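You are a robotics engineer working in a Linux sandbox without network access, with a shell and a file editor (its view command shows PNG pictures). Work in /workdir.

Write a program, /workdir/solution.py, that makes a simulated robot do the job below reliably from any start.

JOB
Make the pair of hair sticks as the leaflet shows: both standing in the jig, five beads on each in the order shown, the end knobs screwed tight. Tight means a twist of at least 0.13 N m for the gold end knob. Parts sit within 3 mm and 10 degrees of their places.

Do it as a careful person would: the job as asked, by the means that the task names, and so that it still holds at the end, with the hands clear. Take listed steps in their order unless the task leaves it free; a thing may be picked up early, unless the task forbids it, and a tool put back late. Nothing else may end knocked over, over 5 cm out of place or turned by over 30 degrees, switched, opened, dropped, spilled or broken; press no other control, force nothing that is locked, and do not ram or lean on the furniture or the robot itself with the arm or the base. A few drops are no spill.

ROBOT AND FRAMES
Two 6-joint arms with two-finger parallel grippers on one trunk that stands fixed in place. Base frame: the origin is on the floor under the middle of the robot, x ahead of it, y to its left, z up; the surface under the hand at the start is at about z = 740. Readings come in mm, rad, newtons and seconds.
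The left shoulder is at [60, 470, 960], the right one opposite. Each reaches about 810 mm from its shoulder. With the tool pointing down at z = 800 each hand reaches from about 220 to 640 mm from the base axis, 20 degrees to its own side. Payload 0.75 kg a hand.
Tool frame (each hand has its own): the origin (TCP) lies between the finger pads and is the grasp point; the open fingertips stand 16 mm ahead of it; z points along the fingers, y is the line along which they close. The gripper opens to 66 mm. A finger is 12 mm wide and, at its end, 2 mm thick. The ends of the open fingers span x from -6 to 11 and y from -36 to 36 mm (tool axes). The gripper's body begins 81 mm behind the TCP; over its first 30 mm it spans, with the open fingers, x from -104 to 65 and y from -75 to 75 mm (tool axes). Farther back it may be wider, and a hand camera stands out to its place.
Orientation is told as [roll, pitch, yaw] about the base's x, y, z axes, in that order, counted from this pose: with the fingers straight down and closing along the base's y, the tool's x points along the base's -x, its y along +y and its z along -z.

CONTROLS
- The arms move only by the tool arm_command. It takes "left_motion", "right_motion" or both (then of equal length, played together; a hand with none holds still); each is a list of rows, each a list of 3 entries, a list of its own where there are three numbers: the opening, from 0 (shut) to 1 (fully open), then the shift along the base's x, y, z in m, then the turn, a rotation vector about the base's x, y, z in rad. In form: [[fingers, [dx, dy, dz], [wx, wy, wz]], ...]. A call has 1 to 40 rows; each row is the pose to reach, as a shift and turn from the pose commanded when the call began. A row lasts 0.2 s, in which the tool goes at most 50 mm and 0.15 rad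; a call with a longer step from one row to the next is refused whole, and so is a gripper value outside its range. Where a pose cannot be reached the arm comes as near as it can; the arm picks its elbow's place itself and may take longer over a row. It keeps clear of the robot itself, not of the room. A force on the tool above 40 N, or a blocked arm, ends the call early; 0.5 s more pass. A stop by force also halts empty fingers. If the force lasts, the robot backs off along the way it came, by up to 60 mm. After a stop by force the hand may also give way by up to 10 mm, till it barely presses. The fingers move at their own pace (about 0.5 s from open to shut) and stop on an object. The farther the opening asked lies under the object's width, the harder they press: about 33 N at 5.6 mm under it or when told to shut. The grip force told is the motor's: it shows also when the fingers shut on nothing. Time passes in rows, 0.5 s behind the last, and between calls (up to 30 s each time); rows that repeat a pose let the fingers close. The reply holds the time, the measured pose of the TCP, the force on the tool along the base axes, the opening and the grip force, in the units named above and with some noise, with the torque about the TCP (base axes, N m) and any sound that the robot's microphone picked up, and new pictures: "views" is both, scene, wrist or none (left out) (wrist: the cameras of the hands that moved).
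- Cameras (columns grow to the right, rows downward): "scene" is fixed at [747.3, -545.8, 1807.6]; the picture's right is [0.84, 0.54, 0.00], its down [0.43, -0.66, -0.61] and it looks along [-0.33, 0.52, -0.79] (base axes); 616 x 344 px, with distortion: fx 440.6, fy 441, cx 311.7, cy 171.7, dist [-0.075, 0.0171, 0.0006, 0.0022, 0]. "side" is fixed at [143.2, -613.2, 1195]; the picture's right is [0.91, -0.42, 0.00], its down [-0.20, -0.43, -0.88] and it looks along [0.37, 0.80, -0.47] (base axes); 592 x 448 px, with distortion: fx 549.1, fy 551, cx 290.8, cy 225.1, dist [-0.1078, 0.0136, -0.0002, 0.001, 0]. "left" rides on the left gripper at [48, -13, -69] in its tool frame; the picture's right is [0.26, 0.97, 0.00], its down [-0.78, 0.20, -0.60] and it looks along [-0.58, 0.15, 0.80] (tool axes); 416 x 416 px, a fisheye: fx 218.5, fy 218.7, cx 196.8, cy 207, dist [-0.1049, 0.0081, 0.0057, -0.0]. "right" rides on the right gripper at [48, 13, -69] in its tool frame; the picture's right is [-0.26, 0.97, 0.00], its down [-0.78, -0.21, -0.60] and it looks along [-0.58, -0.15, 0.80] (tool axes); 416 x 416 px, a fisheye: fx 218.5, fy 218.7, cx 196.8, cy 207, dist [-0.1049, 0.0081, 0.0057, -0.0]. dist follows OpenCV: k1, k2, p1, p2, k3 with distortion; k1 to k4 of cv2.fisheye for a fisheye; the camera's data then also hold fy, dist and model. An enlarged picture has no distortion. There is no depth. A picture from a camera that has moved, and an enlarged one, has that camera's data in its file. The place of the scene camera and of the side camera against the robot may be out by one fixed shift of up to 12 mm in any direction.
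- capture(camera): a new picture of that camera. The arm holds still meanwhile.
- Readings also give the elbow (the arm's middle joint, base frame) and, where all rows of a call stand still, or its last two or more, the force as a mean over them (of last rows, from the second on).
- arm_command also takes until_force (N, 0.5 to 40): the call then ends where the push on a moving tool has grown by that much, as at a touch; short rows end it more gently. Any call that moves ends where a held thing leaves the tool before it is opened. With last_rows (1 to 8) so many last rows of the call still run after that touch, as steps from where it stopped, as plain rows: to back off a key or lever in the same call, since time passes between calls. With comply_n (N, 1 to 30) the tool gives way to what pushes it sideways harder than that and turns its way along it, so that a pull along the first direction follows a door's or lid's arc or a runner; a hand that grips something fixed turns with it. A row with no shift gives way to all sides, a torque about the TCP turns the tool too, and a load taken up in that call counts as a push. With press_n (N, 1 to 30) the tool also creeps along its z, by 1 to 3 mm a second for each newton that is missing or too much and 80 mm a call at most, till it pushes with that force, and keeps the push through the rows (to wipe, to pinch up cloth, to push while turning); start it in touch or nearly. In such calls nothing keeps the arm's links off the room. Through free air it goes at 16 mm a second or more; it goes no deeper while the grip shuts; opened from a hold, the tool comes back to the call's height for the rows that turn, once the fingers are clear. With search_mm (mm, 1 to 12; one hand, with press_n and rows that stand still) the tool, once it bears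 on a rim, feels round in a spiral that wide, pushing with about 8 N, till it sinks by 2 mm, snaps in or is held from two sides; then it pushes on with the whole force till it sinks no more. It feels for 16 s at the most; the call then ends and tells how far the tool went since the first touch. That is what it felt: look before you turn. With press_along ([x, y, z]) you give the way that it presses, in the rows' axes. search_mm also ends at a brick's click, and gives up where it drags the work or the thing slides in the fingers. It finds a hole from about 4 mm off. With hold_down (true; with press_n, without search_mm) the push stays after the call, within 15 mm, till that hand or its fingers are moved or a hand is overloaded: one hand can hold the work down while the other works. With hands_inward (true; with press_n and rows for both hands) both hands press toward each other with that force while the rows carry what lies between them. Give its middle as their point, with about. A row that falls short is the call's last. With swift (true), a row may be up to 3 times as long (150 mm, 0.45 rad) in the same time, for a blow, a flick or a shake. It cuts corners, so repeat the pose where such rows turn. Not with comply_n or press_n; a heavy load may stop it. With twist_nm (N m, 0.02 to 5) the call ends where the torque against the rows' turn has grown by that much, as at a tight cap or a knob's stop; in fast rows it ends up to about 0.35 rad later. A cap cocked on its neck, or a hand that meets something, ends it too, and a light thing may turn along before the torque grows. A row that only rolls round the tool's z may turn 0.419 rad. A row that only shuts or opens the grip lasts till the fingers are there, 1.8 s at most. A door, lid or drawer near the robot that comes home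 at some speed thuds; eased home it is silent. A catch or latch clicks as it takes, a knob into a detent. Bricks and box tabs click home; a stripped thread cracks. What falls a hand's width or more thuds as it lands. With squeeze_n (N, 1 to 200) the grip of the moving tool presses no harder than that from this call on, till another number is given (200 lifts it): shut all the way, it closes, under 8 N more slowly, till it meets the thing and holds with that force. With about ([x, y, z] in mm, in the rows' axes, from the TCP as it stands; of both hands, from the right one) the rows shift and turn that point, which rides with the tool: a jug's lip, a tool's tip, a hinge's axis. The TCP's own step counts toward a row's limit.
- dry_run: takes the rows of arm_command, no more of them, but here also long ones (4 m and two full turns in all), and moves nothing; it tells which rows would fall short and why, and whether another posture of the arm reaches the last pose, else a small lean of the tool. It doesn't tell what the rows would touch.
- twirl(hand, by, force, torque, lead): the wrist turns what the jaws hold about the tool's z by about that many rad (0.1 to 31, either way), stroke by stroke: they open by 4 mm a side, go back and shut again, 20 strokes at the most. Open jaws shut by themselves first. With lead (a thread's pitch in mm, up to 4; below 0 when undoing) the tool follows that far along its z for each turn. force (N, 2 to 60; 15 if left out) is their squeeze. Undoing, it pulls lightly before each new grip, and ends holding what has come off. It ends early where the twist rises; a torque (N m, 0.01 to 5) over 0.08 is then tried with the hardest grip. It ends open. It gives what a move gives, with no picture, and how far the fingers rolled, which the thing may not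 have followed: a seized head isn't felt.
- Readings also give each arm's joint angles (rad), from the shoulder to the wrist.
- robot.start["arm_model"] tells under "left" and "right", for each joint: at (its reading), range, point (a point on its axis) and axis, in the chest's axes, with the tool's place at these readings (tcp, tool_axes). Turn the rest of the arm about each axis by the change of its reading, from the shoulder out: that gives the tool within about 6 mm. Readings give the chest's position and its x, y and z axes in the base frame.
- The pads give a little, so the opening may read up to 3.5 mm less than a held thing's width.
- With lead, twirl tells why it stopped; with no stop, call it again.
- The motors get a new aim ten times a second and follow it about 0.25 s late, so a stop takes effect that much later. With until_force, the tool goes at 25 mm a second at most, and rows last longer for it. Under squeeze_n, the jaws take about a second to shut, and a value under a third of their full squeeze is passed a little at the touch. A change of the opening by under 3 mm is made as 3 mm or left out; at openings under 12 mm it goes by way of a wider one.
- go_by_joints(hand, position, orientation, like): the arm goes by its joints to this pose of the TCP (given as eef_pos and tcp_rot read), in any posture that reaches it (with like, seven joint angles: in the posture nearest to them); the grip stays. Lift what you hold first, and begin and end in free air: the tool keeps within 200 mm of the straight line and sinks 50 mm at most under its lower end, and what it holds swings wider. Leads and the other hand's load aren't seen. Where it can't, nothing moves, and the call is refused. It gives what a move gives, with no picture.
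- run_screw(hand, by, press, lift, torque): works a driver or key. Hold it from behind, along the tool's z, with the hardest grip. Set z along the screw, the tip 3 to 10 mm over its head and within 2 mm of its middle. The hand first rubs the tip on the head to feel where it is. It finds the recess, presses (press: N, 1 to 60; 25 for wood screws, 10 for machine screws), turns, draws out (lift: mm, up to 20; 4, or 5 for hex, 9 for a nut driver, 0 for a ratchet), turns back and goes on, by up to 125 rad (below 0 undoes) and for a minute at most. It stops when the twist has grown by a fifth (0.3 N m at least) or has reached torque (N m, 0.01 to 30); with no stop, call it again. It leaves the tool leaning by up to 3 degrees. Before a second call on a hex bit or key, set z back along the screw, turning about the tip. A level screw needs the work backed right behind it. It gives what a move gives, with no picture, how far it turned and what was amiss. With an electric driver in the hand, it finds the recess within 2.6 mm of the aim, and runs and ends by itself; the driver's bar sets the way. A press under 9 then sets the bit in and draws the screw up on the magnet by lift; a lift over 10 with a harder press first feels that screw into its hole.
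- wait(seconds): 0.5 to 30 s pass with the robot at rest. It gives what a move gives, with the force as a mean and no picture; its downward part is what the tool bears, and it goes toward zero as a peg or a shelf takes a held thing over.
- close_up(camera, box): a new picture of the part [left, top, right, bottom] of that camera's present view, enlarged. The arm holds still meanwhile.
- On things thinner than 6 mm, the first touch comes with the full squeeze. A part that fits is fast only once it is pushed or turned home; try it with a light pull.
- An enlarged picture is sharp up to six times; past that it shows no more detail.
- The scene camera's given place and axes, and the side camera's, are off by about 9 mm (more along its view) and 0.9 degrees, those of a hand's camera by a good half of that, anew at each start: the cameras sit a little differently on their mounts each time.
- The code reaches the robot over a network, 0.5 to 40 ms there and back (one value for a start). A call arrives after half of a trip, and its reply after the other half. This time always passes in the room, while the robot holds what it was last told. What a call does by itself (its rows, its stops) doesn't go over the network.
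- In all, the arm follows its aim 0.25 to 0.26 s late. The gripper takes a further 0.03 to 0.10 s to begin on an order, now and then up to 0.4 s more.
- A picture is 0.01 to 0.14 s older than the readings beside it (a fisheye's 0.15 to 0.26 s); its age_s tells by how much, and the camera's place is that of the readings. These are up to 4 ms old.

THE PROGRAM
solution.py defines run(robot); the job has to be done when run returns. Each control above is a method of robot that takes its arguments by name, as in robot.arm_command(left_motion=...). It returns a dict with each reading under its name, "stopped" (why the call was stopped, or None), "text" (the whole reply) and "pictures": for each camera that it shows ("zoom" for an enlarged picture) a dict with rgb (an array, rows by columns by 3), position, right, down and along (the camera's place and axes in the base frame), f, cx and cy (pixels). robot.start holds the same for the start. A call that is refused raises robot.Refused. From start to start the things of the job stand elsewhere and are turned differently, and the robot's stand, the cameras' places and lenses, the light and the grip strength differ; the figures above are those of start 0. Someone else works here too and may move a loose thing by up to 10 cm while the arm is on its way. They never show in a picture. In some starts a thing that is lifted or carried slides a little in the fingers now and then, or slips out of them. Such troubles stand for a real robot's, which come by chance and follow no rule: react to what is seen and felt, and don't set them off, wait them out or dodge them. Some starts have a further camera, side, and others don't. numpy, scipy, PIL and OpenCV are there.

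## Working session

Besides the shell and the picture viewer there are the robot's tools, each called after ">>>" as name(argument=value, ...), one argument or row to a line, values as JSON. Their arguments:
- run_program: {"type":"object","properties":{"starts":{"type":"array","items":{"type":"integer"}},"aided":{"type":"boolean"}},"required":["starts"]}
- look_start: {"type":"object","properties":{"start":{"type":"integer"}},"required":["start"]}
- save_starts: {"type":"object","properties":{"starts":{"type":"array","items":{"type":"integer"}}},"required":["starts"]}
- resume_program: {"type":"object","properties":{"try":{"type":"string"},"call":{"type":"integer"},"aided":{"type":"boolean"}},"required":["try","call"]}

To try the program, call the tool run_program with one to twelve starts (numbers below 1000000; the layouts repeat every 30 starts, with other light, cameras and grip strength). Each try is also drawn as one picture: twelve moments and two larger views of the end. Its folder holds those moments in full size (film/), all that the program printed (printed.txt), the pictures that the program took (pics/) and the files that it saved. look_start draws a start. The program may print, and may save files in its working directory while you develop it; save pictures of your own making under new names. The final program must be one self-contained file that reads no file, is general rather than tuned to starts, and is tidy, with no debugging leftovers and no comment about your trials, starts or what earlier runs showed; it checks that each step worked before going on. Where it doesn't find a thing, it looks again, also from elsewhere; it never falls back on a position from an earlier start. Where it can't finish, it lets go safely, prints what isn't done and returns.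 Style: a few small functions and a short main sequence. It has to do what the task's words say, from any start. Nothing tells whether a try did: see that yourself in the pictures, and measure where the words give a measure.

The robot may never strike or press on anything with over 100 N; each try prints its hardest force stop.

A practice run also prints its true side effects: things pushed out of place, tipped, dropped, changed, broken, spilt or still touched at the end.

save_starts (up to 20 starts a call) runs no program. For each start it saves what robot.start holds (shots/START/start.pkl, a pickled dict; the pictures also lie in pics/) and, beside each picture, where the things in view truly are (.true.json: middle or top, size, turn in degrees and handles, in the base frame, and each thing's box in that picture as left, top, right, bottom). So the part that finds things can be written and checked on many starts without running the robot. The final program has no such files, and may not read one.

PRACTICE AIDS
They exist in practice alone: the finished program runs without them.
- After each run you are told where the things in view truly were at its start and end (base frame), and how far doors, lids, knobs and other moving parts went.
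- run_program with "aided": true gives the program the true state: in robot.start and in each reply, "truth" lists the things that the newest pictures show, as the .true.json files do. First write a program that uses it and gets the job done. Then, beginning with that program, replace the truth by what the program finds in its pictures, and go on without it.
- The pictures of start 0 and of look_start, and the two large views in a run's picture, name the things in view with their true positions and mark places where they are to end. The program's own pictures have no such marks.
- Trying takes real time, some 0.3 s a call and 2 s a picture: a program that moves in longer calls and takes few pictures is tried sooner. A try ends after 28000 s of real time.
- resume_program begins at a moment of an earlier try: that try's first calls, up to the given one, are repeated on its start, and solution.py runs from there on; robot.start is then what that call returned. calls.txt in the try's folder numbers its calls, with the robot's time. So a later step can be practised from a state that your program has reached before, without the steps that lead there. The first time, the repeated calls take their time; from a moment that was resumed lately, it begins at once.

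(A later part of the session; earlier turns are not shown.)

View /workdir/tmp/m.png

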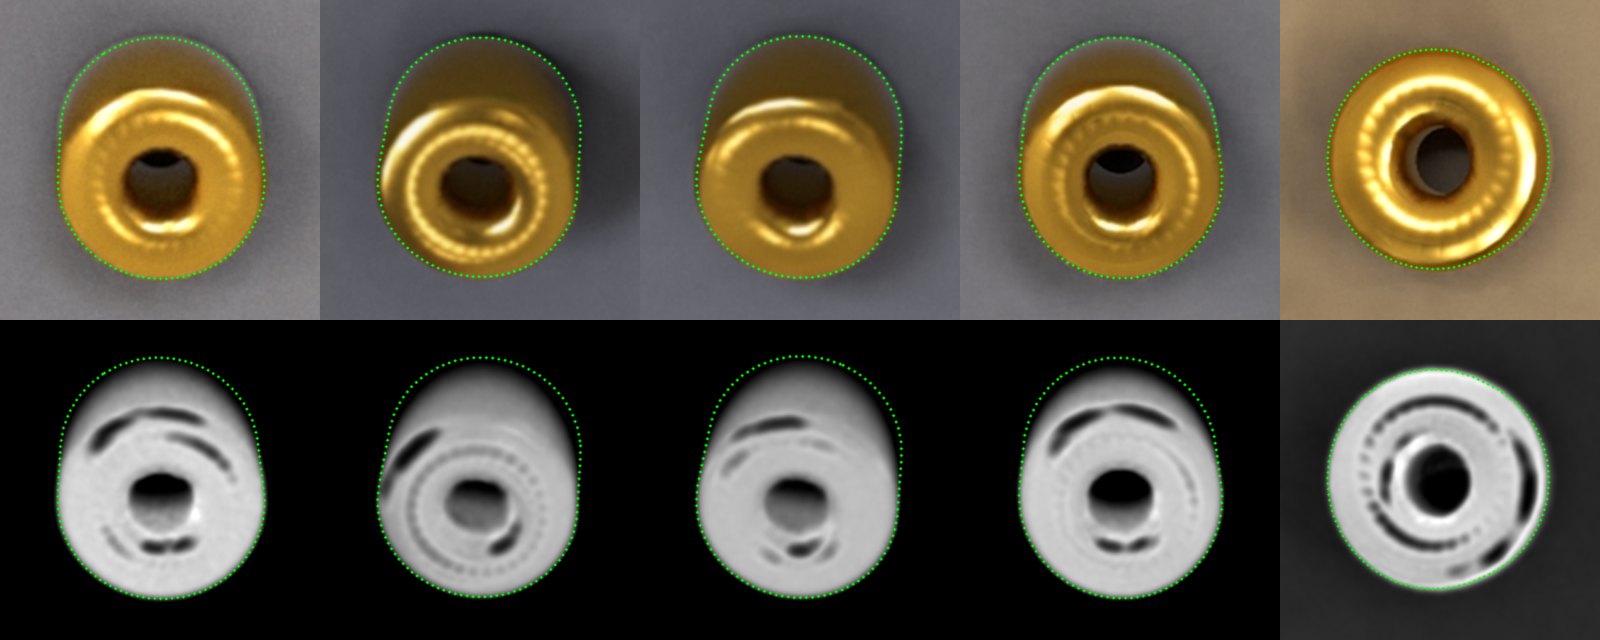

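```bash
cd /workdir; ls; ls dev; wc -l dev/*.py; cat dev/mk.sh; cat dev/core.py
```

```text
dev
pics
runs
shots
solution.py
start0
tmp
calib_data.py
core.py
dbg.py
dims.py
e1.py
e10.py
e11.py
e12.py
e13.py
e14.py
e15.py
e16.py
e17.py
e18.py
e19.py
e2.py
e20.py
e21.py
e22.py
e23.py
e24.py
e25.py
e26.py
e27.py
e3.py
e4.py
e5.py
e6.py
e7.py
e8.py
e9.py
job.py
job_old.py
job_v2.py
job_v3.py
lib0.py
mk.sh
starts.py
vision.py
vision_v3.py
w.py
    32 dev/calib_data.py
   453 dev/core.py
    97 dev/dbg.py
    30 dev/dims.py
    19 dev/e1.py
    17 dev/e10.py
    34 dev/e11.py
    30 dev/e12.py
     6 dev/e13.py
    17 dev/e14.py
     7 dev/e15.py
     7 dev/e16.py
    11 dev/e17.py
     6 dev/e18.py
    15 dev/e19.py
    15 dev/e2.py
    25 dev/e20.py
    26 dev/e21.py
    27 dev/e22.py
    19 dev/e23.py
     3 dev/e24.py
    16 dev/e25.py
    23 dev/e26.py
    16 dev/e27.py
    39 dev/e3.py
    33 dev/e4.py
    14 dev/e5.py
    15 dev/e6.py
    17 dev/e7.py
    34 dev/e8.py
    27 dev/e9.py
   821 dev/job.py
    44 dev/job_old.py
   619 dev/job_v2.py
   788 dev/job_v3.py
    87 dev/lib0.py
     7 dev/starts.py
   191 dev/vision.py
   190 dev/vision_v3.py
     2 dev/w.py
  3879 total
#!/bin/bash
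cd /workdir; cat dev/core.py dev/vision.py $(ls dev/job.py 2>/dev/null) dev/dbg.py dev/$1.py > solution.py; python3 -c "import ast;ast.parse(open('/workdir/solution.py').read())"
import itertools
from collections import namedtuple

import cv2
import numpy as np
from scipy.optimize import least_squares
from scipy.spatial.transform import Rotation

# Lengths are in mm and angles in rad, in the base frame unless said otherwise.
X, Y, Z = np.eye(3)
TABLE = 740.0
FINGERTIP = 16.0            # from the TCP to the ends of the fingers
FULL_OPENING = 66.0
WRIST_REACH = 601.0         # from the shoulder to the wrist, with the elbow still bent a little
FIELD_OF_VIEW = 1.08         # from the axis of a hand camera to the rim of its picture
FRICTION = np.array([2.2, 4.0, 7.5, 2.7, 4.0, 3.3]) / 1000   # how far each joint trails its aim
SHOULDER_FRICTION, SHOULDER_DROOP = 33e-6, 58e-6             # for each mm that the hand is held out
# Boxes round the fingers (three, which widen with the opening), their rail, the camera, the bracket and the wrist.
HAND = np.array([[(-10, -8, 0), (10, 8, 16)], [(-19, -20, -22), (19, 20, 0)], [(-28, -30, -75), (28, 30, -22)],
                 [(-32, -78, -100), (32, 78, -73)], [(20, -28, -95), (66, 28, -62)],
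                 [(-112, -26, -138), (-30, 26, -90)], [(-45, -45, -230), (45, 45, -98)]], float)
FINGERS = np.array([[-Y, Y]] * 3 + [[0 * Y, 0 * Y]] * 4)
BOX_GRID = np.array(list(itertools.product(np.linspace(0, 1, 5), repeat=3)))[:, None]
SHELF = np.array([126.0, 0.0, -112.0])      # from a shoulder to the upper front edge of the shelf that bears the arms
TRIM_STEP = np.repeat([4.0, 0.02], 3)


class Trouble(Exception):
    """A step has not worked."""


# ---------------------------------------------------------------- geometry

def unit(v):
    v = np.asarray(v, float)
    return v / np.linalg.norm(v, axis=-1, keepdims=True)


def length(v):
    return float(np.linalg.norm(v))


def turn(vector):
    return cv2.Rodrigues(np.asarray(vector, float))[0]


def turn_between(start, end):
    return Rotation.from_matrix(end @ start.T).as_rotvec()


def aligning(start, end):
    """The least turn that takes one direction to another."""
    return Rotation.align_vectors([end], [start])[0].as_matrix()


def between(start, end, step, angle):
    """Evenly spaced poses from one pose to another, the first left out."""
    shift, swing = end[0] - start[0], turn_between(start[1], end[1])
    count = int(max(length(shift) / step, length(swing) / angle)) + 1
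    return [(start[0] + shift * share, turn(swing * share) @ start[1]) for share in np.arange(1, count + 1) / count]


def nearest_rotation(matrix):
    u, _, vt = np.linalg.svd(matrix)
    return u @ vt


def level(heading):
    return np.array([np.cos(heading), np.sin(heading), 0.0])


def wrapped(angle):
    return (angle + np.pi) % (2 * np.pi) - np.pi


def heading_of(v):
    return float(np.arctan2(v[1], v[0]))


def attitude(heading, lean=0.0):
    """Tool axes with the fingers down, leaning towards the heading, and the camera behind them."""
    return turn(Z * heading) @ turn(-Y * lean) @ np.diag([-1.0, 1.0, -1.0])


class View:
    """A picture, with the true places of its camera and of the tool that carries it."""

    def __init__(self, picture, tool, mount):
        self.picture, self.rgb, self.tool = picture, picture["rgb"], tool
        self.origin, self.axes = tool[0] + tool[1] @ mount[0], tool[1] @ mount[1]
        self.focal = np.array([picture["f"], picture.get("fy", picture["f"])])
        self.middle = np.array([picture["cx"], picture["cy"]])
        self.fisheye = picture["dist"] if picture.get("model") == "fisheye" else None

    def bend(self, angle):
        return 1 + sum(k * angle ** (2 * i + 2) for i, k in enumerate(self.fisheye))

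    def project(self, points):
        local = (np.asarray(points, float) - self.origin) @ self.axes
        across, along = local[..., :2], local[..., 2:]
        if self.fisheye is None:
            return across / np.maximum(along, 1e-3) * self.focal + self.middle
        radius = np.linalg.norm(across, axis=-1, keepdims=True) + 1e-9
        angle = np.minimum(np.arctan2(radius, along), 1.7)
        return across / radius * angle * self.bend(angle) * self.focal + self.middle

    def rays(self, pixels):
        across = (np.asarray(pixels, float) - self.middle) / self.focal
        radius = np.linalg.norm(across, axis=-1, keepdims=True) + 1e-9
        angle = np.arctan(radius)
        if self.fisheye is not None:
            for _ in range(20):
                angle = radius / self.bend(angle)
        return np.concatenate([across / radius * np.sin(angle), np.cos(angle)], -1) @ self.axes.T

    def scale(self, point):
        """Pixels to the mm at a point."""
        return np.linalg.norm(self.project(point + np.eye(3)) - self.project(point), 2)

    def shows(self, points, margin=0):
        pixels = self.project(points)
        inside = np.all((pixels > margin) & (pixels < np.array(self.rgb.shape[1::-1]) - 1 - margin), axis=-1)
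        return inside & (unit(points - self.origin) @ self.axes[:, 2] > np.cos(FIELD_OF_VIEW))

    def at_height(self, pixels, z):
        rays = self.rays(pixels)
        return self.origin + rays * (z - self.origin[2]) / rays[..., 2:]

    def to_tool(self, points):
        return (points - self.tool[0]) @ self.tool[1]

    def from_tool(self, points):
        return self.tool[0] + points @ self.tool[1].T


def triangulate(sights):
    """The point nearest to the rays of all (view, pixel) pairs."""
    across = [np.eye(3) - np.outer(ray, ray) for ray in (view.rays(pixel) for view, pixel in sights)]
    point = np.linalg.solve(sum(across), sum(a @ view.origin for a, (view, _) in zip(across, sights)))
    if max(length(a @ unit(point - view.origin)) for a, (view, _) in zip(across, sights)) > 0.012:
        raise Trouble("the pictures do not agree")
    return point


# ---------------------------------------------------------------- arms

class Arm:
    """One arm, moved in true poses: the offsets and the friction of its joints are allowed for."""

    JOINTS = [0, 1, 3, 4, 5, 6]

    def __init__(self, robot, side):
        self.robot, self.side = robot, side
        start, model = robot.start, robot.start["arm_model"][side]
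        chest, origin = np.array(start["chest axes"]).T, np.array(start["chest position"])
        self.zero, self.limits, points, axes = (
            np.array(model[key])[self.JOINTS] for key in ("at", "range", "point", "axis"))
        self.points, self.axes = origin + points @ chest.T, unit(axes @ chest.T)
        self.home = origin + chest @ model["tcp"], nearest_rotation(chest @ np.array(model["tool_axes"]).T)
        self.shoulder = self.points[1]
        self.hand_length = length(self.home[0] - self.points[4])
        self.offsets = np.zeros(6)      # true joint angles less the readings
        self.trim = np.zeros(6)         # shift and turn that the aim needs beyond friction and droop
        self.shift = np.zeros(3)        # from the arm's own reckoning to the frame that both arms share
        self.lens = start["pictures"][side]
        self.camera_shift = np.zeros(3)
        self.take(start)
        self.aim = self.aim_for(self.joints, 0.6 * np.eye(6)[1])
        self.opening, self.taken_at = self.width, None
        position, axes = self.forward(self.joints)
        self.told_mount = self.mount = (
            (self.lens["position"] - position) @ axes, axes.T @ self.camera_axes(self.lens))

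    def take(self, reply):
        """Notes a reply; the coarse joint readings are refined by the tool's reading."""
        self.reply = reply
        rough = np.array(reply[self.side + "_joint angles"])[self.JOINTS]
        position, axes, jacobian, _ = self.chain(rough)
        read = Rotation.from_euler("xyz", reply[self.side + "_tcp_rot"]).as_matrix() @ attitude(0)
        miss = np.r_[reply[self.side + "_eef_pos"] + self.shift - position, turn_between(axes, read)]
        weights = np.repeat([0.005, 0.4], 3)
        self.joints = rough + np.linalg.lstsq(np.vstack([jacobian * weights[:, None], np.eye(6)]),
                                              np.r_[miss * weights, np.zeros(6)], rcond=None)[0]
        self.width = reply[self.side + "_gripper_width"]
        self.force = np.array(reply[self.side + "_wrist_force"])
        return reply

    def chain(self, joints):
        """The tool's position and axes, its Jacobian, and a point on each joint."""
        rotation, shift, axes, points = np.eye(3), self.shift, [], []
        for axis, point, angle in zip(self.axes, self.points, joints - self.zero):
            axes.append(rotation @ axis)
            points.append(rotation @ point + shift)
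            step = turn(axis * angle)
            rotation, shift = rotation @ step, shift + rotation @ (point - step @ point)
        position = rotation @ self.home[0] + shift
        return position, rotation @ self.home[1], np.c_[np.cross(axes, position - points), axes].T, points

    def forward(self, joints):
        return self.chain(joints)[:2]

    def inverse(self, position, rotation, near):
        joints = np.array(near, float)
        for _ in range(60):
            at, axes, jacobian, _ = self.chain(joints)
            step = np.linalg.lstsq(jacobian, np.r_[position - at, turn_between(axes, rotation)], rcond=None)[0]
            joints += step * min(1.0, 0.2 / (abs(step).max() + 1e-12))
            if abs(step).max() < 1e-6:
                return joints
        raise Trouble(f"the {self.side} arm cannot reach {np.round(position)}")

    @property
    def pose(self):
        return self.forward(self.joints + self.offsets)

    @property
    def position(self):
        return self.pose[0]

    @property
    def rotation(self):
        return self.pose[1]

    def displace(self, shift):
        self.shift, self.aim = self.shift + shift, (self.aim[0] + shift, self.aim[1])

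    def heading_to(self, point):
        return heading_of(point - self.shoulder)

    def reaches(self, position, rotation, margin=0.0):
        wrist = position - self.hand_length * rotation[:, 2]
        return 200 < length(wrist - self.shoulder) < WRIST_REACH - margin

    def aim_for(self, joints, ways):
        """The pose to command so that joints that turn these ways come to these readings."""
        position, axes = self.forward(joints)
        lever = length((position - 120 * axes[:, 2] - self.shoulder)[:2])
        lead = ways * FRICTION
        lead[1] += lever * (ways[1] * SHOULDER_FRICTION - SHOULDER_DROOP)
        position, axes = self.forward(joints + lead)
        return position + self.trim[:3], turn(self.trim[3:]) @ axes

    def send(self, aims, **options):
        """Plays one row for each aim, and more where a step would be too long."""
        steps = []
        for aim in aims:
            steps += between(steps[-1] if steps else self.aim, aim, 45.0, 0.14)
        for first in range(0, len(steps), 40):
            rows = [[min(1.0, self.opening / FULL_OPENING), ((position - self.aim[0]) / 1000).tolist(),
                     turn_between(self.aim[1], axes).tolist()] for position, axes in steps[first:first + 40]]
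            self.take(self.robot.arm_command(**{self.side + "_motion": rows}, **options))
            self.aim = steps[first:first + 40][-1]
            if self.reply["stopped"] or "out of reach" in self.reply["text"]:
                self.aim = self.aim_for(self.joints, np.zeros(6))
                if "torque" in str(self.reply["stopped"]):
                    return
                raise Trouble(f"the {self.side} arm was stopped: {self.reply['stopped'] or 'out of reach'}")

    def follow(self, path, learn=0.5, **options):
        """Leads the joints along a path of true angles, then eases off so that they stay there."""
        path, aims, ways = np.array(path) - self.offsets, [], np.zeros(6)
        for last, joints in zip([self.joints, *path], path):
            ways = np.clip(ways + (joints - last) / 0.001, -1, 1)
            aims.append(self.aim_for(joints, ways))
        self.send(aims + [aims[-1]] * 2 + [self.aim_for(path[-1], np.zeros(6))] * 3, **options)
        (wanted, wanted_axes), (position, axes) = self.forward(path[-1]), self.forward(self.joints)
        self.trim += learn * np.clip(np.r_[wanted - position, turn_between(axes, wanted_axes)],
                                     -TRIM_STEP, TRIM_STEP)

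    def route(self, poses, step):
        """Joint angles along straight lines from here through the poses."""
        path = [self.joints + self.offsets]
        for start, end in zip([self.pose, *poses], poses):
            for position, axes in between(start, end, step, min(0.12, step / 100)):
                path.append(self.inverse(position, axes, path[-1]))
        if not self.within_limits(np.array(path[1:])):
            raise Trouble(f"the way of the {self.side} arm passes a joint's stop")
        return path[1:]

    def posture(self, position, rotation):
        """The joint angles for a pose, with the elbow up and the wrist bent; None if there are none."""
        if not self.reaches(position, rotation, 10.0):
            return None
        outward = self.heading_to(position)
        roll = wrapped(heading_of(rotation[:, 1]) - np.pi / 2 - outward)
        try:
            joints = self.inverse(position, rotation, [-outward, 0.4, 1.6, 0, 1.1, roll])
            if joints[4] < 0:
                joints = self.inverse(position, rotation, joints * [1, 1, 1, 1, -1, 1] + [0, 0, 0, np.pi, 0, np.pi])
        except Trouble:
            return None
        joints = wrapped(joints)
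        return joints if joints[4] > 0.2 and abs(joints[3]) < 2.0 and self.within_limits(joints) else None

    def within_limits(self, joints):
        return bool(np.all((self.limits[:, 0] + 0.08 < joints) & (joints < self.limits[:, 1] - 0.08)))

    def clearance(self, joints, opening, obstacles):
        """The least distance from the hand and the forearm to the shelf and to some balls (x, y, z, radius)."""
        position, axes, _, (_, _, elbow, _, wrist, _) = self.chain(joints)
        local = (obstacles[:, :3] - position) @ axes
        boxes = HAND + FINGERS * opening / 2
        gaps = np.linalg.norm(local[:, None] - np.clip(local[:, None], boxes[:, 0], boxes[:, 1]), axis=-1).min(axis=1)
        share = np.clip((obstacles[:, :3] - wrist) @ (elbow - wrist) / length(elbow - wrist) ** 2, 0, 1)
        forearm = np.linalg.norm(obstacles[:, :3] - wrist - share[:, None] * (elbow - wrist), axis=1) - 45
        hand = position + (boxes[:, 0] + BOX_GRID * (boxes[:, 1] - boxes[:, 0])) @ axes.T
        shelf = (hand - self.shoulder - SHELF)[..., ::2].max(axis=-1).min()
        return float(np.min(np.minimum(gaps, forearm) - obstacles[:, 3], initial=shelf))

    def travel(self, position, rotation, obstacles):
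        """Goes to a pose in free air by the joints, over or in front of the obstacles where they are in the way."""
        here = self.joints + self.offsets
        needed = min(12.0, self.clearance(here, self.width, obstacles) - 1)
        for height, back in itertools.product((TABLE + 65, TABLE + 160, TABLE + 245), (0, 90, 180)):
            ends = [(np.r_[place[:2], max(place[2], height)], axes) for place, axes in (self.pose, (position, rotation))]
            vias = [ends[0], *((place - back * X, axes) for place, axes in ends), ends[1], (position, rotation)]
            stops = [here] + [joints for joints in (self.posture(*via) for via in vias) if joints is not None]
            path = np.vstack([np.linspace(a, b, int(abs(b - a).max() / 0.06 + 1.9))[1:] for a, b in zip(stops, stops[1:])]
                             + [stops[-1]])
            if length(self.forward(path[-1])[0] - position) < 1 and all(
                    self.clearance(joints, max(self.width, self.opening), obstacles) > needed and
                    self.forward(joints)[0][2] > min(self.position[2], position[2], TABLE + 65) - 8 for joints in path):
                return self.follow(path)
        raise Trouble(f"the {self.side} arm finds no free way to {np.round(position)}")

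    def move(self, *poses, step=30.0, **options):
        self.follow(self.route(poses, step), **options)

    def approach(self, position, rotation, within=0.7, run_up=12 * Z, tries=5):
        """Comes to a pose from a little way off, over again until it lies on the line of the run-up."""
        for attempt in range(tries):
            self.move((position + run_up, rotation), learn=0.0)
            self.move((position, rotation), step=3.0, learn=1 / (1.3 + attempt))
            miss = self.position - position
            if length(np.cross(miss, unit(run_up))) < within and abs(miss @ unit(run_up)) < 2.5 * within:
                return

    def grip(self, opening, **options):
        self.opening = max(0.0, opening)
        self.send([self.aim] * 3, **options)

    @staticmethod
    def camera_axes(picture):
        return nearest_rotation(np.array([picture["right"], picture["down"], picture["along"]]).T)

    def joints_in(self, picture, near):
        """The joint readings that a picture was taken with."""
        axes = self.camera_axes(picture) @ self.told_mount[1].T
        return self.inverse(picture["position"] + self.shift - self.camera_shift - axes @ self.told_mount[0], axes, near)

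    def view_of(self, picture, joints):
        return View(picture, self.forward(joints + self.offsets), self.mount)

    def look(self):
        picture = self.robot.capture(camera=self.side)["pictures"][self.side]
        return self.view_of(picture, self.joints_in(picture, self.joints))

    def look_closely(self, point, radius):
        """An enlarged picture of what lies within the radius of a point."""
        wide = self.view_of(self.lens, self.joints)
        middle = wide.project(point)
        half = max(12.0, radius / length(point - wide.origin) * wide.focal[0])
        size = np.array(wide.rgb.shape[1::-1])
        low = np.clip(middle - half, 0, size - 2 * half)
        picture = self.robot.close_up(camera=self.side, box=[int(v) for v in (*low, *(low + 2 * half))])["pictures"]["zoom"]
        return self.view_of(picture, self.joints_in(picture, self.joints))


# ---------------------------------------------------------------- calibration

def steady_picture(views):
    """What all views of a hand camera share: the dark fingers on a light ground."""
    return np.percentile([cv2.cvtColor(view.rgb, cv2.COLOR_RGB2GRAY) for view in views], 85, axis=0)


def matched_rays(views, facing):
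    """Rows (view, view, ray, ray) for features seen twice, found in pictures redrawn to face one way."""
    steady = steady_picture(views)
    scenery = cv2.erode(np.uint8(steady > 0.5 * np.percentile(steady, 80)), np.ones((9, 9)))
    grid = np.stack([*np.meshgrid(*[np.arange(-450, 450) / 360] * 2), np.ones((900, 900))], -1) @ facing.T
    sift, features = cv2.SIFT_create(2000, contrastThreshold=0.015, enable_precise_upscale=True), []
    for view in views:
        pixels = view.project(view.origin + grid).astype(np.float32)
        grey = cv2.remap(cv2.cvtColor(view.rgb, cv2.COLOR_RGB2GRAY), pixels, None, cv2.INTER_CUBIC)
        points = sift.detect(grey, cv2.remap(scenery, pixels, None, cv2.INTER_NEAREST))
        points = list({point.pt: point for point in points}.values())
        for point in points:
            point.angle = 0.0
        if len(points) > 10:
            points, looks = sift.compute(grey, points)
            rays = unit([[(p.pt[0] - 450) / 360, (p.pt[1] - 450) / 360, 1] for p in points])
            features.append((views.index(view), rays @ facing.T @ view.axes, looks))
    return [(i, j, *rays_i[best.queryIdx], *rays_j[best.trainIdx])
            for (i, rays_i, looks_i), (j, rays_j, looks_j) in itertools.combinations(features, 2)
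            for best, second in cv2.BFMatcher().knnMatch(looks_i, looks_j, k=2)
            if best.distance < 0.7 * second.distance]


def fit_offsets(arm, shots):
    """Fits the joints' offsets and the camera's mount so that all shots (picture, joints) agree."""
    views = [arm.view_of(*shot) for shot in shots]
    pairs = np.reshape(matched_rays(views, attitude(0)) + matched_rays(views, attitude(0, 1.2)), (-1, 8))
    pairs = pairs[np.sum(pairs[:, 2:5] * pairs[:, 5:], axis=1) < np.cos(0.02)]
    first, second = pairs[:, :2].astype(int).T
    spread = np.r_[1e-4, 0.002, 0.002, 0.06, 0.06, 0.06, [5.0] * 3, [0.008] * 3]

    def gaps(values):
        values = values * spread
        arm.offsets = values[:6]
        arm.mount = arm.told_mount[0] + values[6:9], turn(values[9:]) @ arm.told_mount[1]
        views = [arm.view_of(*shot) for shot in shots]
        origins, axes = np.array([v.origin for v in views]), np.array([v.axes for v in views])
        a = np.einsum("nij,nj->ni", axes[first], pairs[:, 2:5])
        b = np.einsum("nij,nj->ni", axes[second], pairs[:, 5:])
        base = unit(origins[second] - origins[first])
        return np.sum(np.cross(a, b) * base, 1) / np.sqrt(np.sum(np.cross(a, base) ** 2 + np.cross(b, base) ** 2, 1))

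    def misfit(values, scale):
        misses = gaps(values) / scale
        return np.r_[np.sign(misses) * np.sqrt(np.log1p(misses ** 2)), 4 * values]

    values = np.zeros(12)
    for scale in (0.02, 0.005, 0.0015):
        values = least_squares(misfit, values, args=(scale,), max_nfev=25).x
    return int(np.sum(abs(gaps(values)) < 0.002))


def survey(arm):
    """Takes a picture at each station; returns the shots (picture, joints)."""
    pictures, joints = [], []
    for pose in stations(arm):
        arm.move(pose)
        pictures.append(arm.look().picture)
        joints.append(arm.joints)
    poses = [arm.forward(j) for j in joints]
    fit = np.linalg.lstsq(np.vstack([np.c_[axes, np.eye(3)] for _, axes in poses]),
                          np.hstack([p["position"] - at for p, (at, _) in zip(pictures, poses)]), rcond=None)[0]
    arm.told_mount = arm.mount = (
        fit[:3], nearest_rotation(sum(axes.T @ arm.camera_axes(p) for p, (_, axes) in zip(pictures, poses))))
    arm.camera_shift = fit[3:]
    return [(picture, arm.joints_in(picture, near)) for picture, near in zip(pictures, joints)]


def stations(arm):
    """Poses high over the table, turned and tilted every way, on the arm's own side."""
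    side = np.sign(arm.shoulder[1])
    table = [(330, 330, 950, 0.0, 0.0, 0.0), (400, 380, 900, -0.7, 0.1, 0.3), (430, 300, 900, -1.4, -0.2, 0.0),
             (330, 260, 910, -0.9, 0.5, -0.3), (420, 220, 920, 0.5, 0.1, 0.35), (380, 150, 900, 0.0, 0.6, 0.0),
             (440, 90, 950, -0.6, 0.3, 0.0), (350, 80, 930, -1.5, 0.0, 0.25), (350, 90, 900, -0.7, 0.5, 0.2),
             (330, 130, 970, -0.3, -0.3, -0.2), (400, 130, 900, 0.4, 0.0, 0.0), (300, 200, 900, 0.1, 0.2, -0.35),
             (420, 200, 980, -0.4, 0.6, 0.3), (370, 250, 930, -0.5, 0.0, 0.0)]
    return [(np.array([x, side * y, z]), attitude(side * heading, lean) @ turn(X * side * roll))
            for x, y, z, heading, lean, roll in table]
```

```bash
cd /workdir; cat dev/vision.py
```

```text
# ---------------------------------------------------------------- outlines

def lathe(profile, sides=36):
    """Points on a body of revolution about z, from its (height, radius) pairs."""
    return np.array([radius * level(angle) + height * Z for height, radius in profile
                     for angle in np.arange(sides) * 2 * np.pi / sides])


def slab(profile):
    """The corners of a body with oblong sections along z, from its (height, thickness, width) triples."""
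    return np.array([(x * thickness / 2, y * width / 2, height)
                     for height, thickness, width in profile for x in (-1, 1) for y in (-1, 1)])


def outline(view, parts):
    """Points on the outline of some convex parts, and its outward normals in the picture."""
    facing = aligning(Z, sum(unit(part - view.origin).mean(0) for part in parts))

    def flat(points):
        local = (points - view.origin) @ facing
        return np.float32(local[:, :2] / local[:, 2:] * view.focal[0])

    hulls = [cv2.convexHull(flat(part), returnPoints=False)[:, 0] for part in parts]
    rings = [part[np.r_[hull, hull[0]]] for part, hull in zip(parts, hulls)]
    points, normals = [], []
    for ring in rings:
        run = np.r_[0, np.cumsum(np.linalg.norm(np.diff(unit(ring - view.origin), axis=0), axis=1))] * view.focal[0]
        rim, next_to = (np.column_stack([np.interp(np.arange(0.5, run[-1], 3.0) - back, run, ring[:, k])
                                         for k in range(3)]) for back in (0.0, 0.3))
        free = view.shows(rim, 4)
        for other in rings:
            if other is not ring:
                contour = flat(other)
                free[free] = [cv2.pointPolygonTest(contour, p, True) < -1 for p in flat(rim[free]).tolist()]
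        points.append(rim[free])
        normals.append(unit(view.project(rim[free]) - view.project(next_to[free])) @ [[0, -1], [1, 0]])
    return np.vstack(points), np.vstack(normals)


def colours(rgb):
    """The logarithms of brightness, of red to green and of blue to green."""
    red, green, blue = np.moveaxis(np.log(np.float32(rgb) + 20), -1, 0)
    return np.stack([(red + green + blue) / 3, red - green, blue - green], axis=-1)


def slopes(view, blur):
    """The gradients of a picture's colours against its grain, as an array (row, column, channel, xy)."""
    layers = colours(cv2.GaussianBlur(np.float32(view.rgb), (0, 0), blur))
    grain = 0.005 + 0.5 * np.exp(-layers[..., :1, None])
    return np.stack(np.gradient(layers, axis=(1, 0)), axis=-1) * blur / grain


def edge_strength(across, tint):
    """How much the colour changes outwards: in any way, or by losing the given tint."""
    return np.linalg.norm(across * (0.75, 1, 1), axis=-1) if tint is None else np.maximum(0, -across @ tint)


def likely_shifts(view, pixels, normals, reach, tint):
    """The shifts in pixels, within reach, at which an outline agrees with the picture's edges, the best first."""
    field = slopes(view, 3.0)
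    field = field / (np.linalg.norm(field, axis=(2, 3), keepdims=True) + (2.5 if tint is None else 8.0))
    field = np.pad(field, [(reach, reach), (reach, reach), (0, 0), (0, 0)])
    score = sum(edge_strength(field[row:row + 2 * reach + 1:2, column:column + 2 * reach + 1:2] @ normal, tint)
                ** (2 if tint is None else 1) for (column, row), normal in zip(np.rint(pixels).astype(int), normals))
    return [np.array(at[::-1]) * 2 - reach for at in peaks(score, -1.0, 5)]


def nearest_edges(field, pixels, normals, reach, tint):
    """How far along each normal the clearest edge lies, and how clear it is (0 to 1)."""
    steps = np.arange(-2 * reach, 2 * reach + 0.1, 0.25)
    places = np.float32(pixels[:, None] + steps[:, None] * normals[:, None])
    strength = edge_strength(sum(cv2.remap(field[..., k].copy(), places, None, cv2.INTER_CUBIC)
                                 * normals[:, None, None, k] for k in range(2)), tint)
    edges = strength * (strength >= np.roll(strength, 1, 1)) * (strength >= np.roll(strength, -1, 1))
    edges[:, [0, -1]] = 0
    clear = edges ** 2 / (edges ** 2 + 4)
    best = np.argmax(clear * np.exp(-0.5 * (steps / reach) ** 2), axis=1)
    return np.column_stack([steps[best], clear[np.arange(len(best)), best]])


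def fit_outline(view, parts, pose, reach, spread, tilt=0.0, within=np.inf, tint=None, marks=(), tries=1):
    """Fits convex parts to a picture's edges, from a guess at their pose that may be reach mm off.

    spread (mm along x, y, z) and tilt (rad about them) say how firmly the guess is held; only the
    outline within so many mm of the parts' origin counts. Returns the pose and the share found.
    """
    def placed(values):
        return pose[0] + values[:3] * spread, turn(values[3:] * tilt) @ pose[1]

    def rim(values, group):
        position, axes = placed(values)
        points, normals = outline(view, [position + part @ axes.T for part in group])
        near = np.linalg.norm(points - position, axis=1) < within
        return (points[near] - position) @ axes, view.project(points[near]), normals[near]

    def misses(values, own, pixels, normals, gaps):
        position, axes = placed(values)
        return np.sum((view.project(position + own @ axes.T) - pixels) * normals, axis=1) - gaps

    def drawn(values, edges, weights, soft):
        return least_squares(lambda v: np.r_[weights * soft * np.arctan(misses(v, *edges) / soft) / 3, v], values).x

    def refined(values):
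        for search in (max(5.0, 0.8 * scale), max(3.0, 0.4 * scale), 3.0, 2.0):
            rims = [(rim(values, parts), tint)] + [(rim(values, [mark]), None) for mark in marks]
            if min(len(own) for (own, _, _), _ in rims) < 4:
                return pose, 0.0
            gaps, clear = np.vstack([nearest_edges(field, *points[1:], search, shade) for points, shade in rims]).T
            edges = *map(np.vstack, zip(*(points for points, _ in rims))), gaps
            values = drawn(values, edges, clear, search / 2)
        return placed(values), float(np.mean(clear / (1 + (misses(values, *edges) / (1.3 + 0.1 * scale)) ** 4)))

    field, scale, first = slopes(view, 1.2), view.scale(pose[0]), rim(np.zeros(6), parts)
    if len(first[0]) < 4:
        return pose, 0.0
    return max((refined(drawn(np.zeros(6), (*first, first[2] @ shift), 1.0, 50.0))
                for shift in likely_shifts(view, *first[1:], int(reach * scale), tint)[:tries]), key=lambda fit: fit[1])


# ---------------------------------------------------------------- maps

MAP_STEP = 1.5
MAP = np.stack(np.meshgrid(np.arange(120, 760, MAP_STEP), np.arange(-480, 600, MAP_STEP), [0.0], indexing="ij"),
               axis=-1)[:, :, 0]


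def plan_of(view, height):
    """The colours of a picture, redrawn as a map of the plane at that height; dark where it shows nothing."""
    points = MAP + height * Z
    seen = view.shows(points) & (unit(view.origin - points)[..., 2] > 0.55)
    return colours(cv2.remap(view.rgb, np.float32(view.project(points)), None, cv2.INTER_LINEAR) * seen[..., None])


def mean_around(plan, radius):
    steps = np.arange(-int(radius / MAP_STEP), int(radius / MAP_STEP) + 1) * MAP_STEP
    disc = np.float32(np.hypot(*np.meshgrid(steps, steps)) <= radius)
    return cv2.filter2D(plan, -1, disc / disc.sum())


def shifted(plan, offset):
    """The map as it is at that offset from each place."""
    return np.roll(plan, -np.rint(offset[:2] / MAP_STEP).astype(int), (0, 1))


def peaks(score, least, window=15):
    """The indices of a map's peaks, highest first."""
    tops = np.argwhere((score >= cv2.dilate(score, np.ones((window, window)))) & (score > least))
    return sorted(map(tuple, tops), key=lambda at: -score[at])


def spots(view, height, radius, least=0.08):
    """(place, colour, colour around it) of the patches that differ from their ground on every side, clearest first."""
    plan = plan_of(view, height)
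    inside, near = mean_around(plan, 0.75 * radius), mean_around(plan, 0.4 * radius)
    around = np.array([shifted(near, (radius + 7) * level(angle)) for angle in np.arange(12) * np.pi / 6])
    ground = np.median(around, axis=0)
    away = (inside - ground) / (np.linalg.norm(inside - ground, axis=-1, keepdims=True) + 1e-3)
    contrast = mean_around(np.sum((inside - around) * away, axis=-1).min(axis=0), 0.4 * radius)
    return [(MAP[at] + height * Z, inside[at], ground[at]) for at in peaks(contrast, least)]


def has_hue(colour, hue, leeway):
    """Whether a colour has about this hue; the hue None stands for white or grey."""
    if hue is None:
        return length(colour[1:]) < 0.8 * leeway
    return length(colour[1:]) > 0.2 and unit(colour[1:]) @ level(hue)[:2] > np.cos(leeway)


def colour_at(view, place, radius):
    """The usual colour within the radius of a place."""
    size = max(3, int(1.4 * radius * view.scale(place)))
    patch = cv2.getRectSubPix(view.rgb, (size, size), tuple(view.project(place)))
    return np.median(colours(patch), axis=(0, 1))


def spill(view, parts, colour):
    """The share of a thin band outside some parts' outline that is nearer to their colour than to the ground's."""
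    points, normals = outline(view, parts)
    if len(points) == 0:
        return 1.0
    pixels = view.project(points) + np.array([1.0, 7.0])[:, None, None] * view.scale(points[0]) * normals
    band, ground = colours(cv2.remap(view.rgb, np.float32(pixels), None, cv2.INTER_LINEAR, borderMode=cv2.BORDER_REPLICATE))
    to_thing, to_ground = (np.linalg.norm((band - other) * (0.3, 1, 1), axis=1) for other in (colour, np.median(ground, axis=0)))
    return float(np.mean(to_thing < 1.5 * to_ground))


def tint_of(hue):
    """Weights on the colours that set a thing of this hue off from grey, from wood and from shadows."""
    return None if hue is None else np.r_[0.1, level(hue)[:2]]
```

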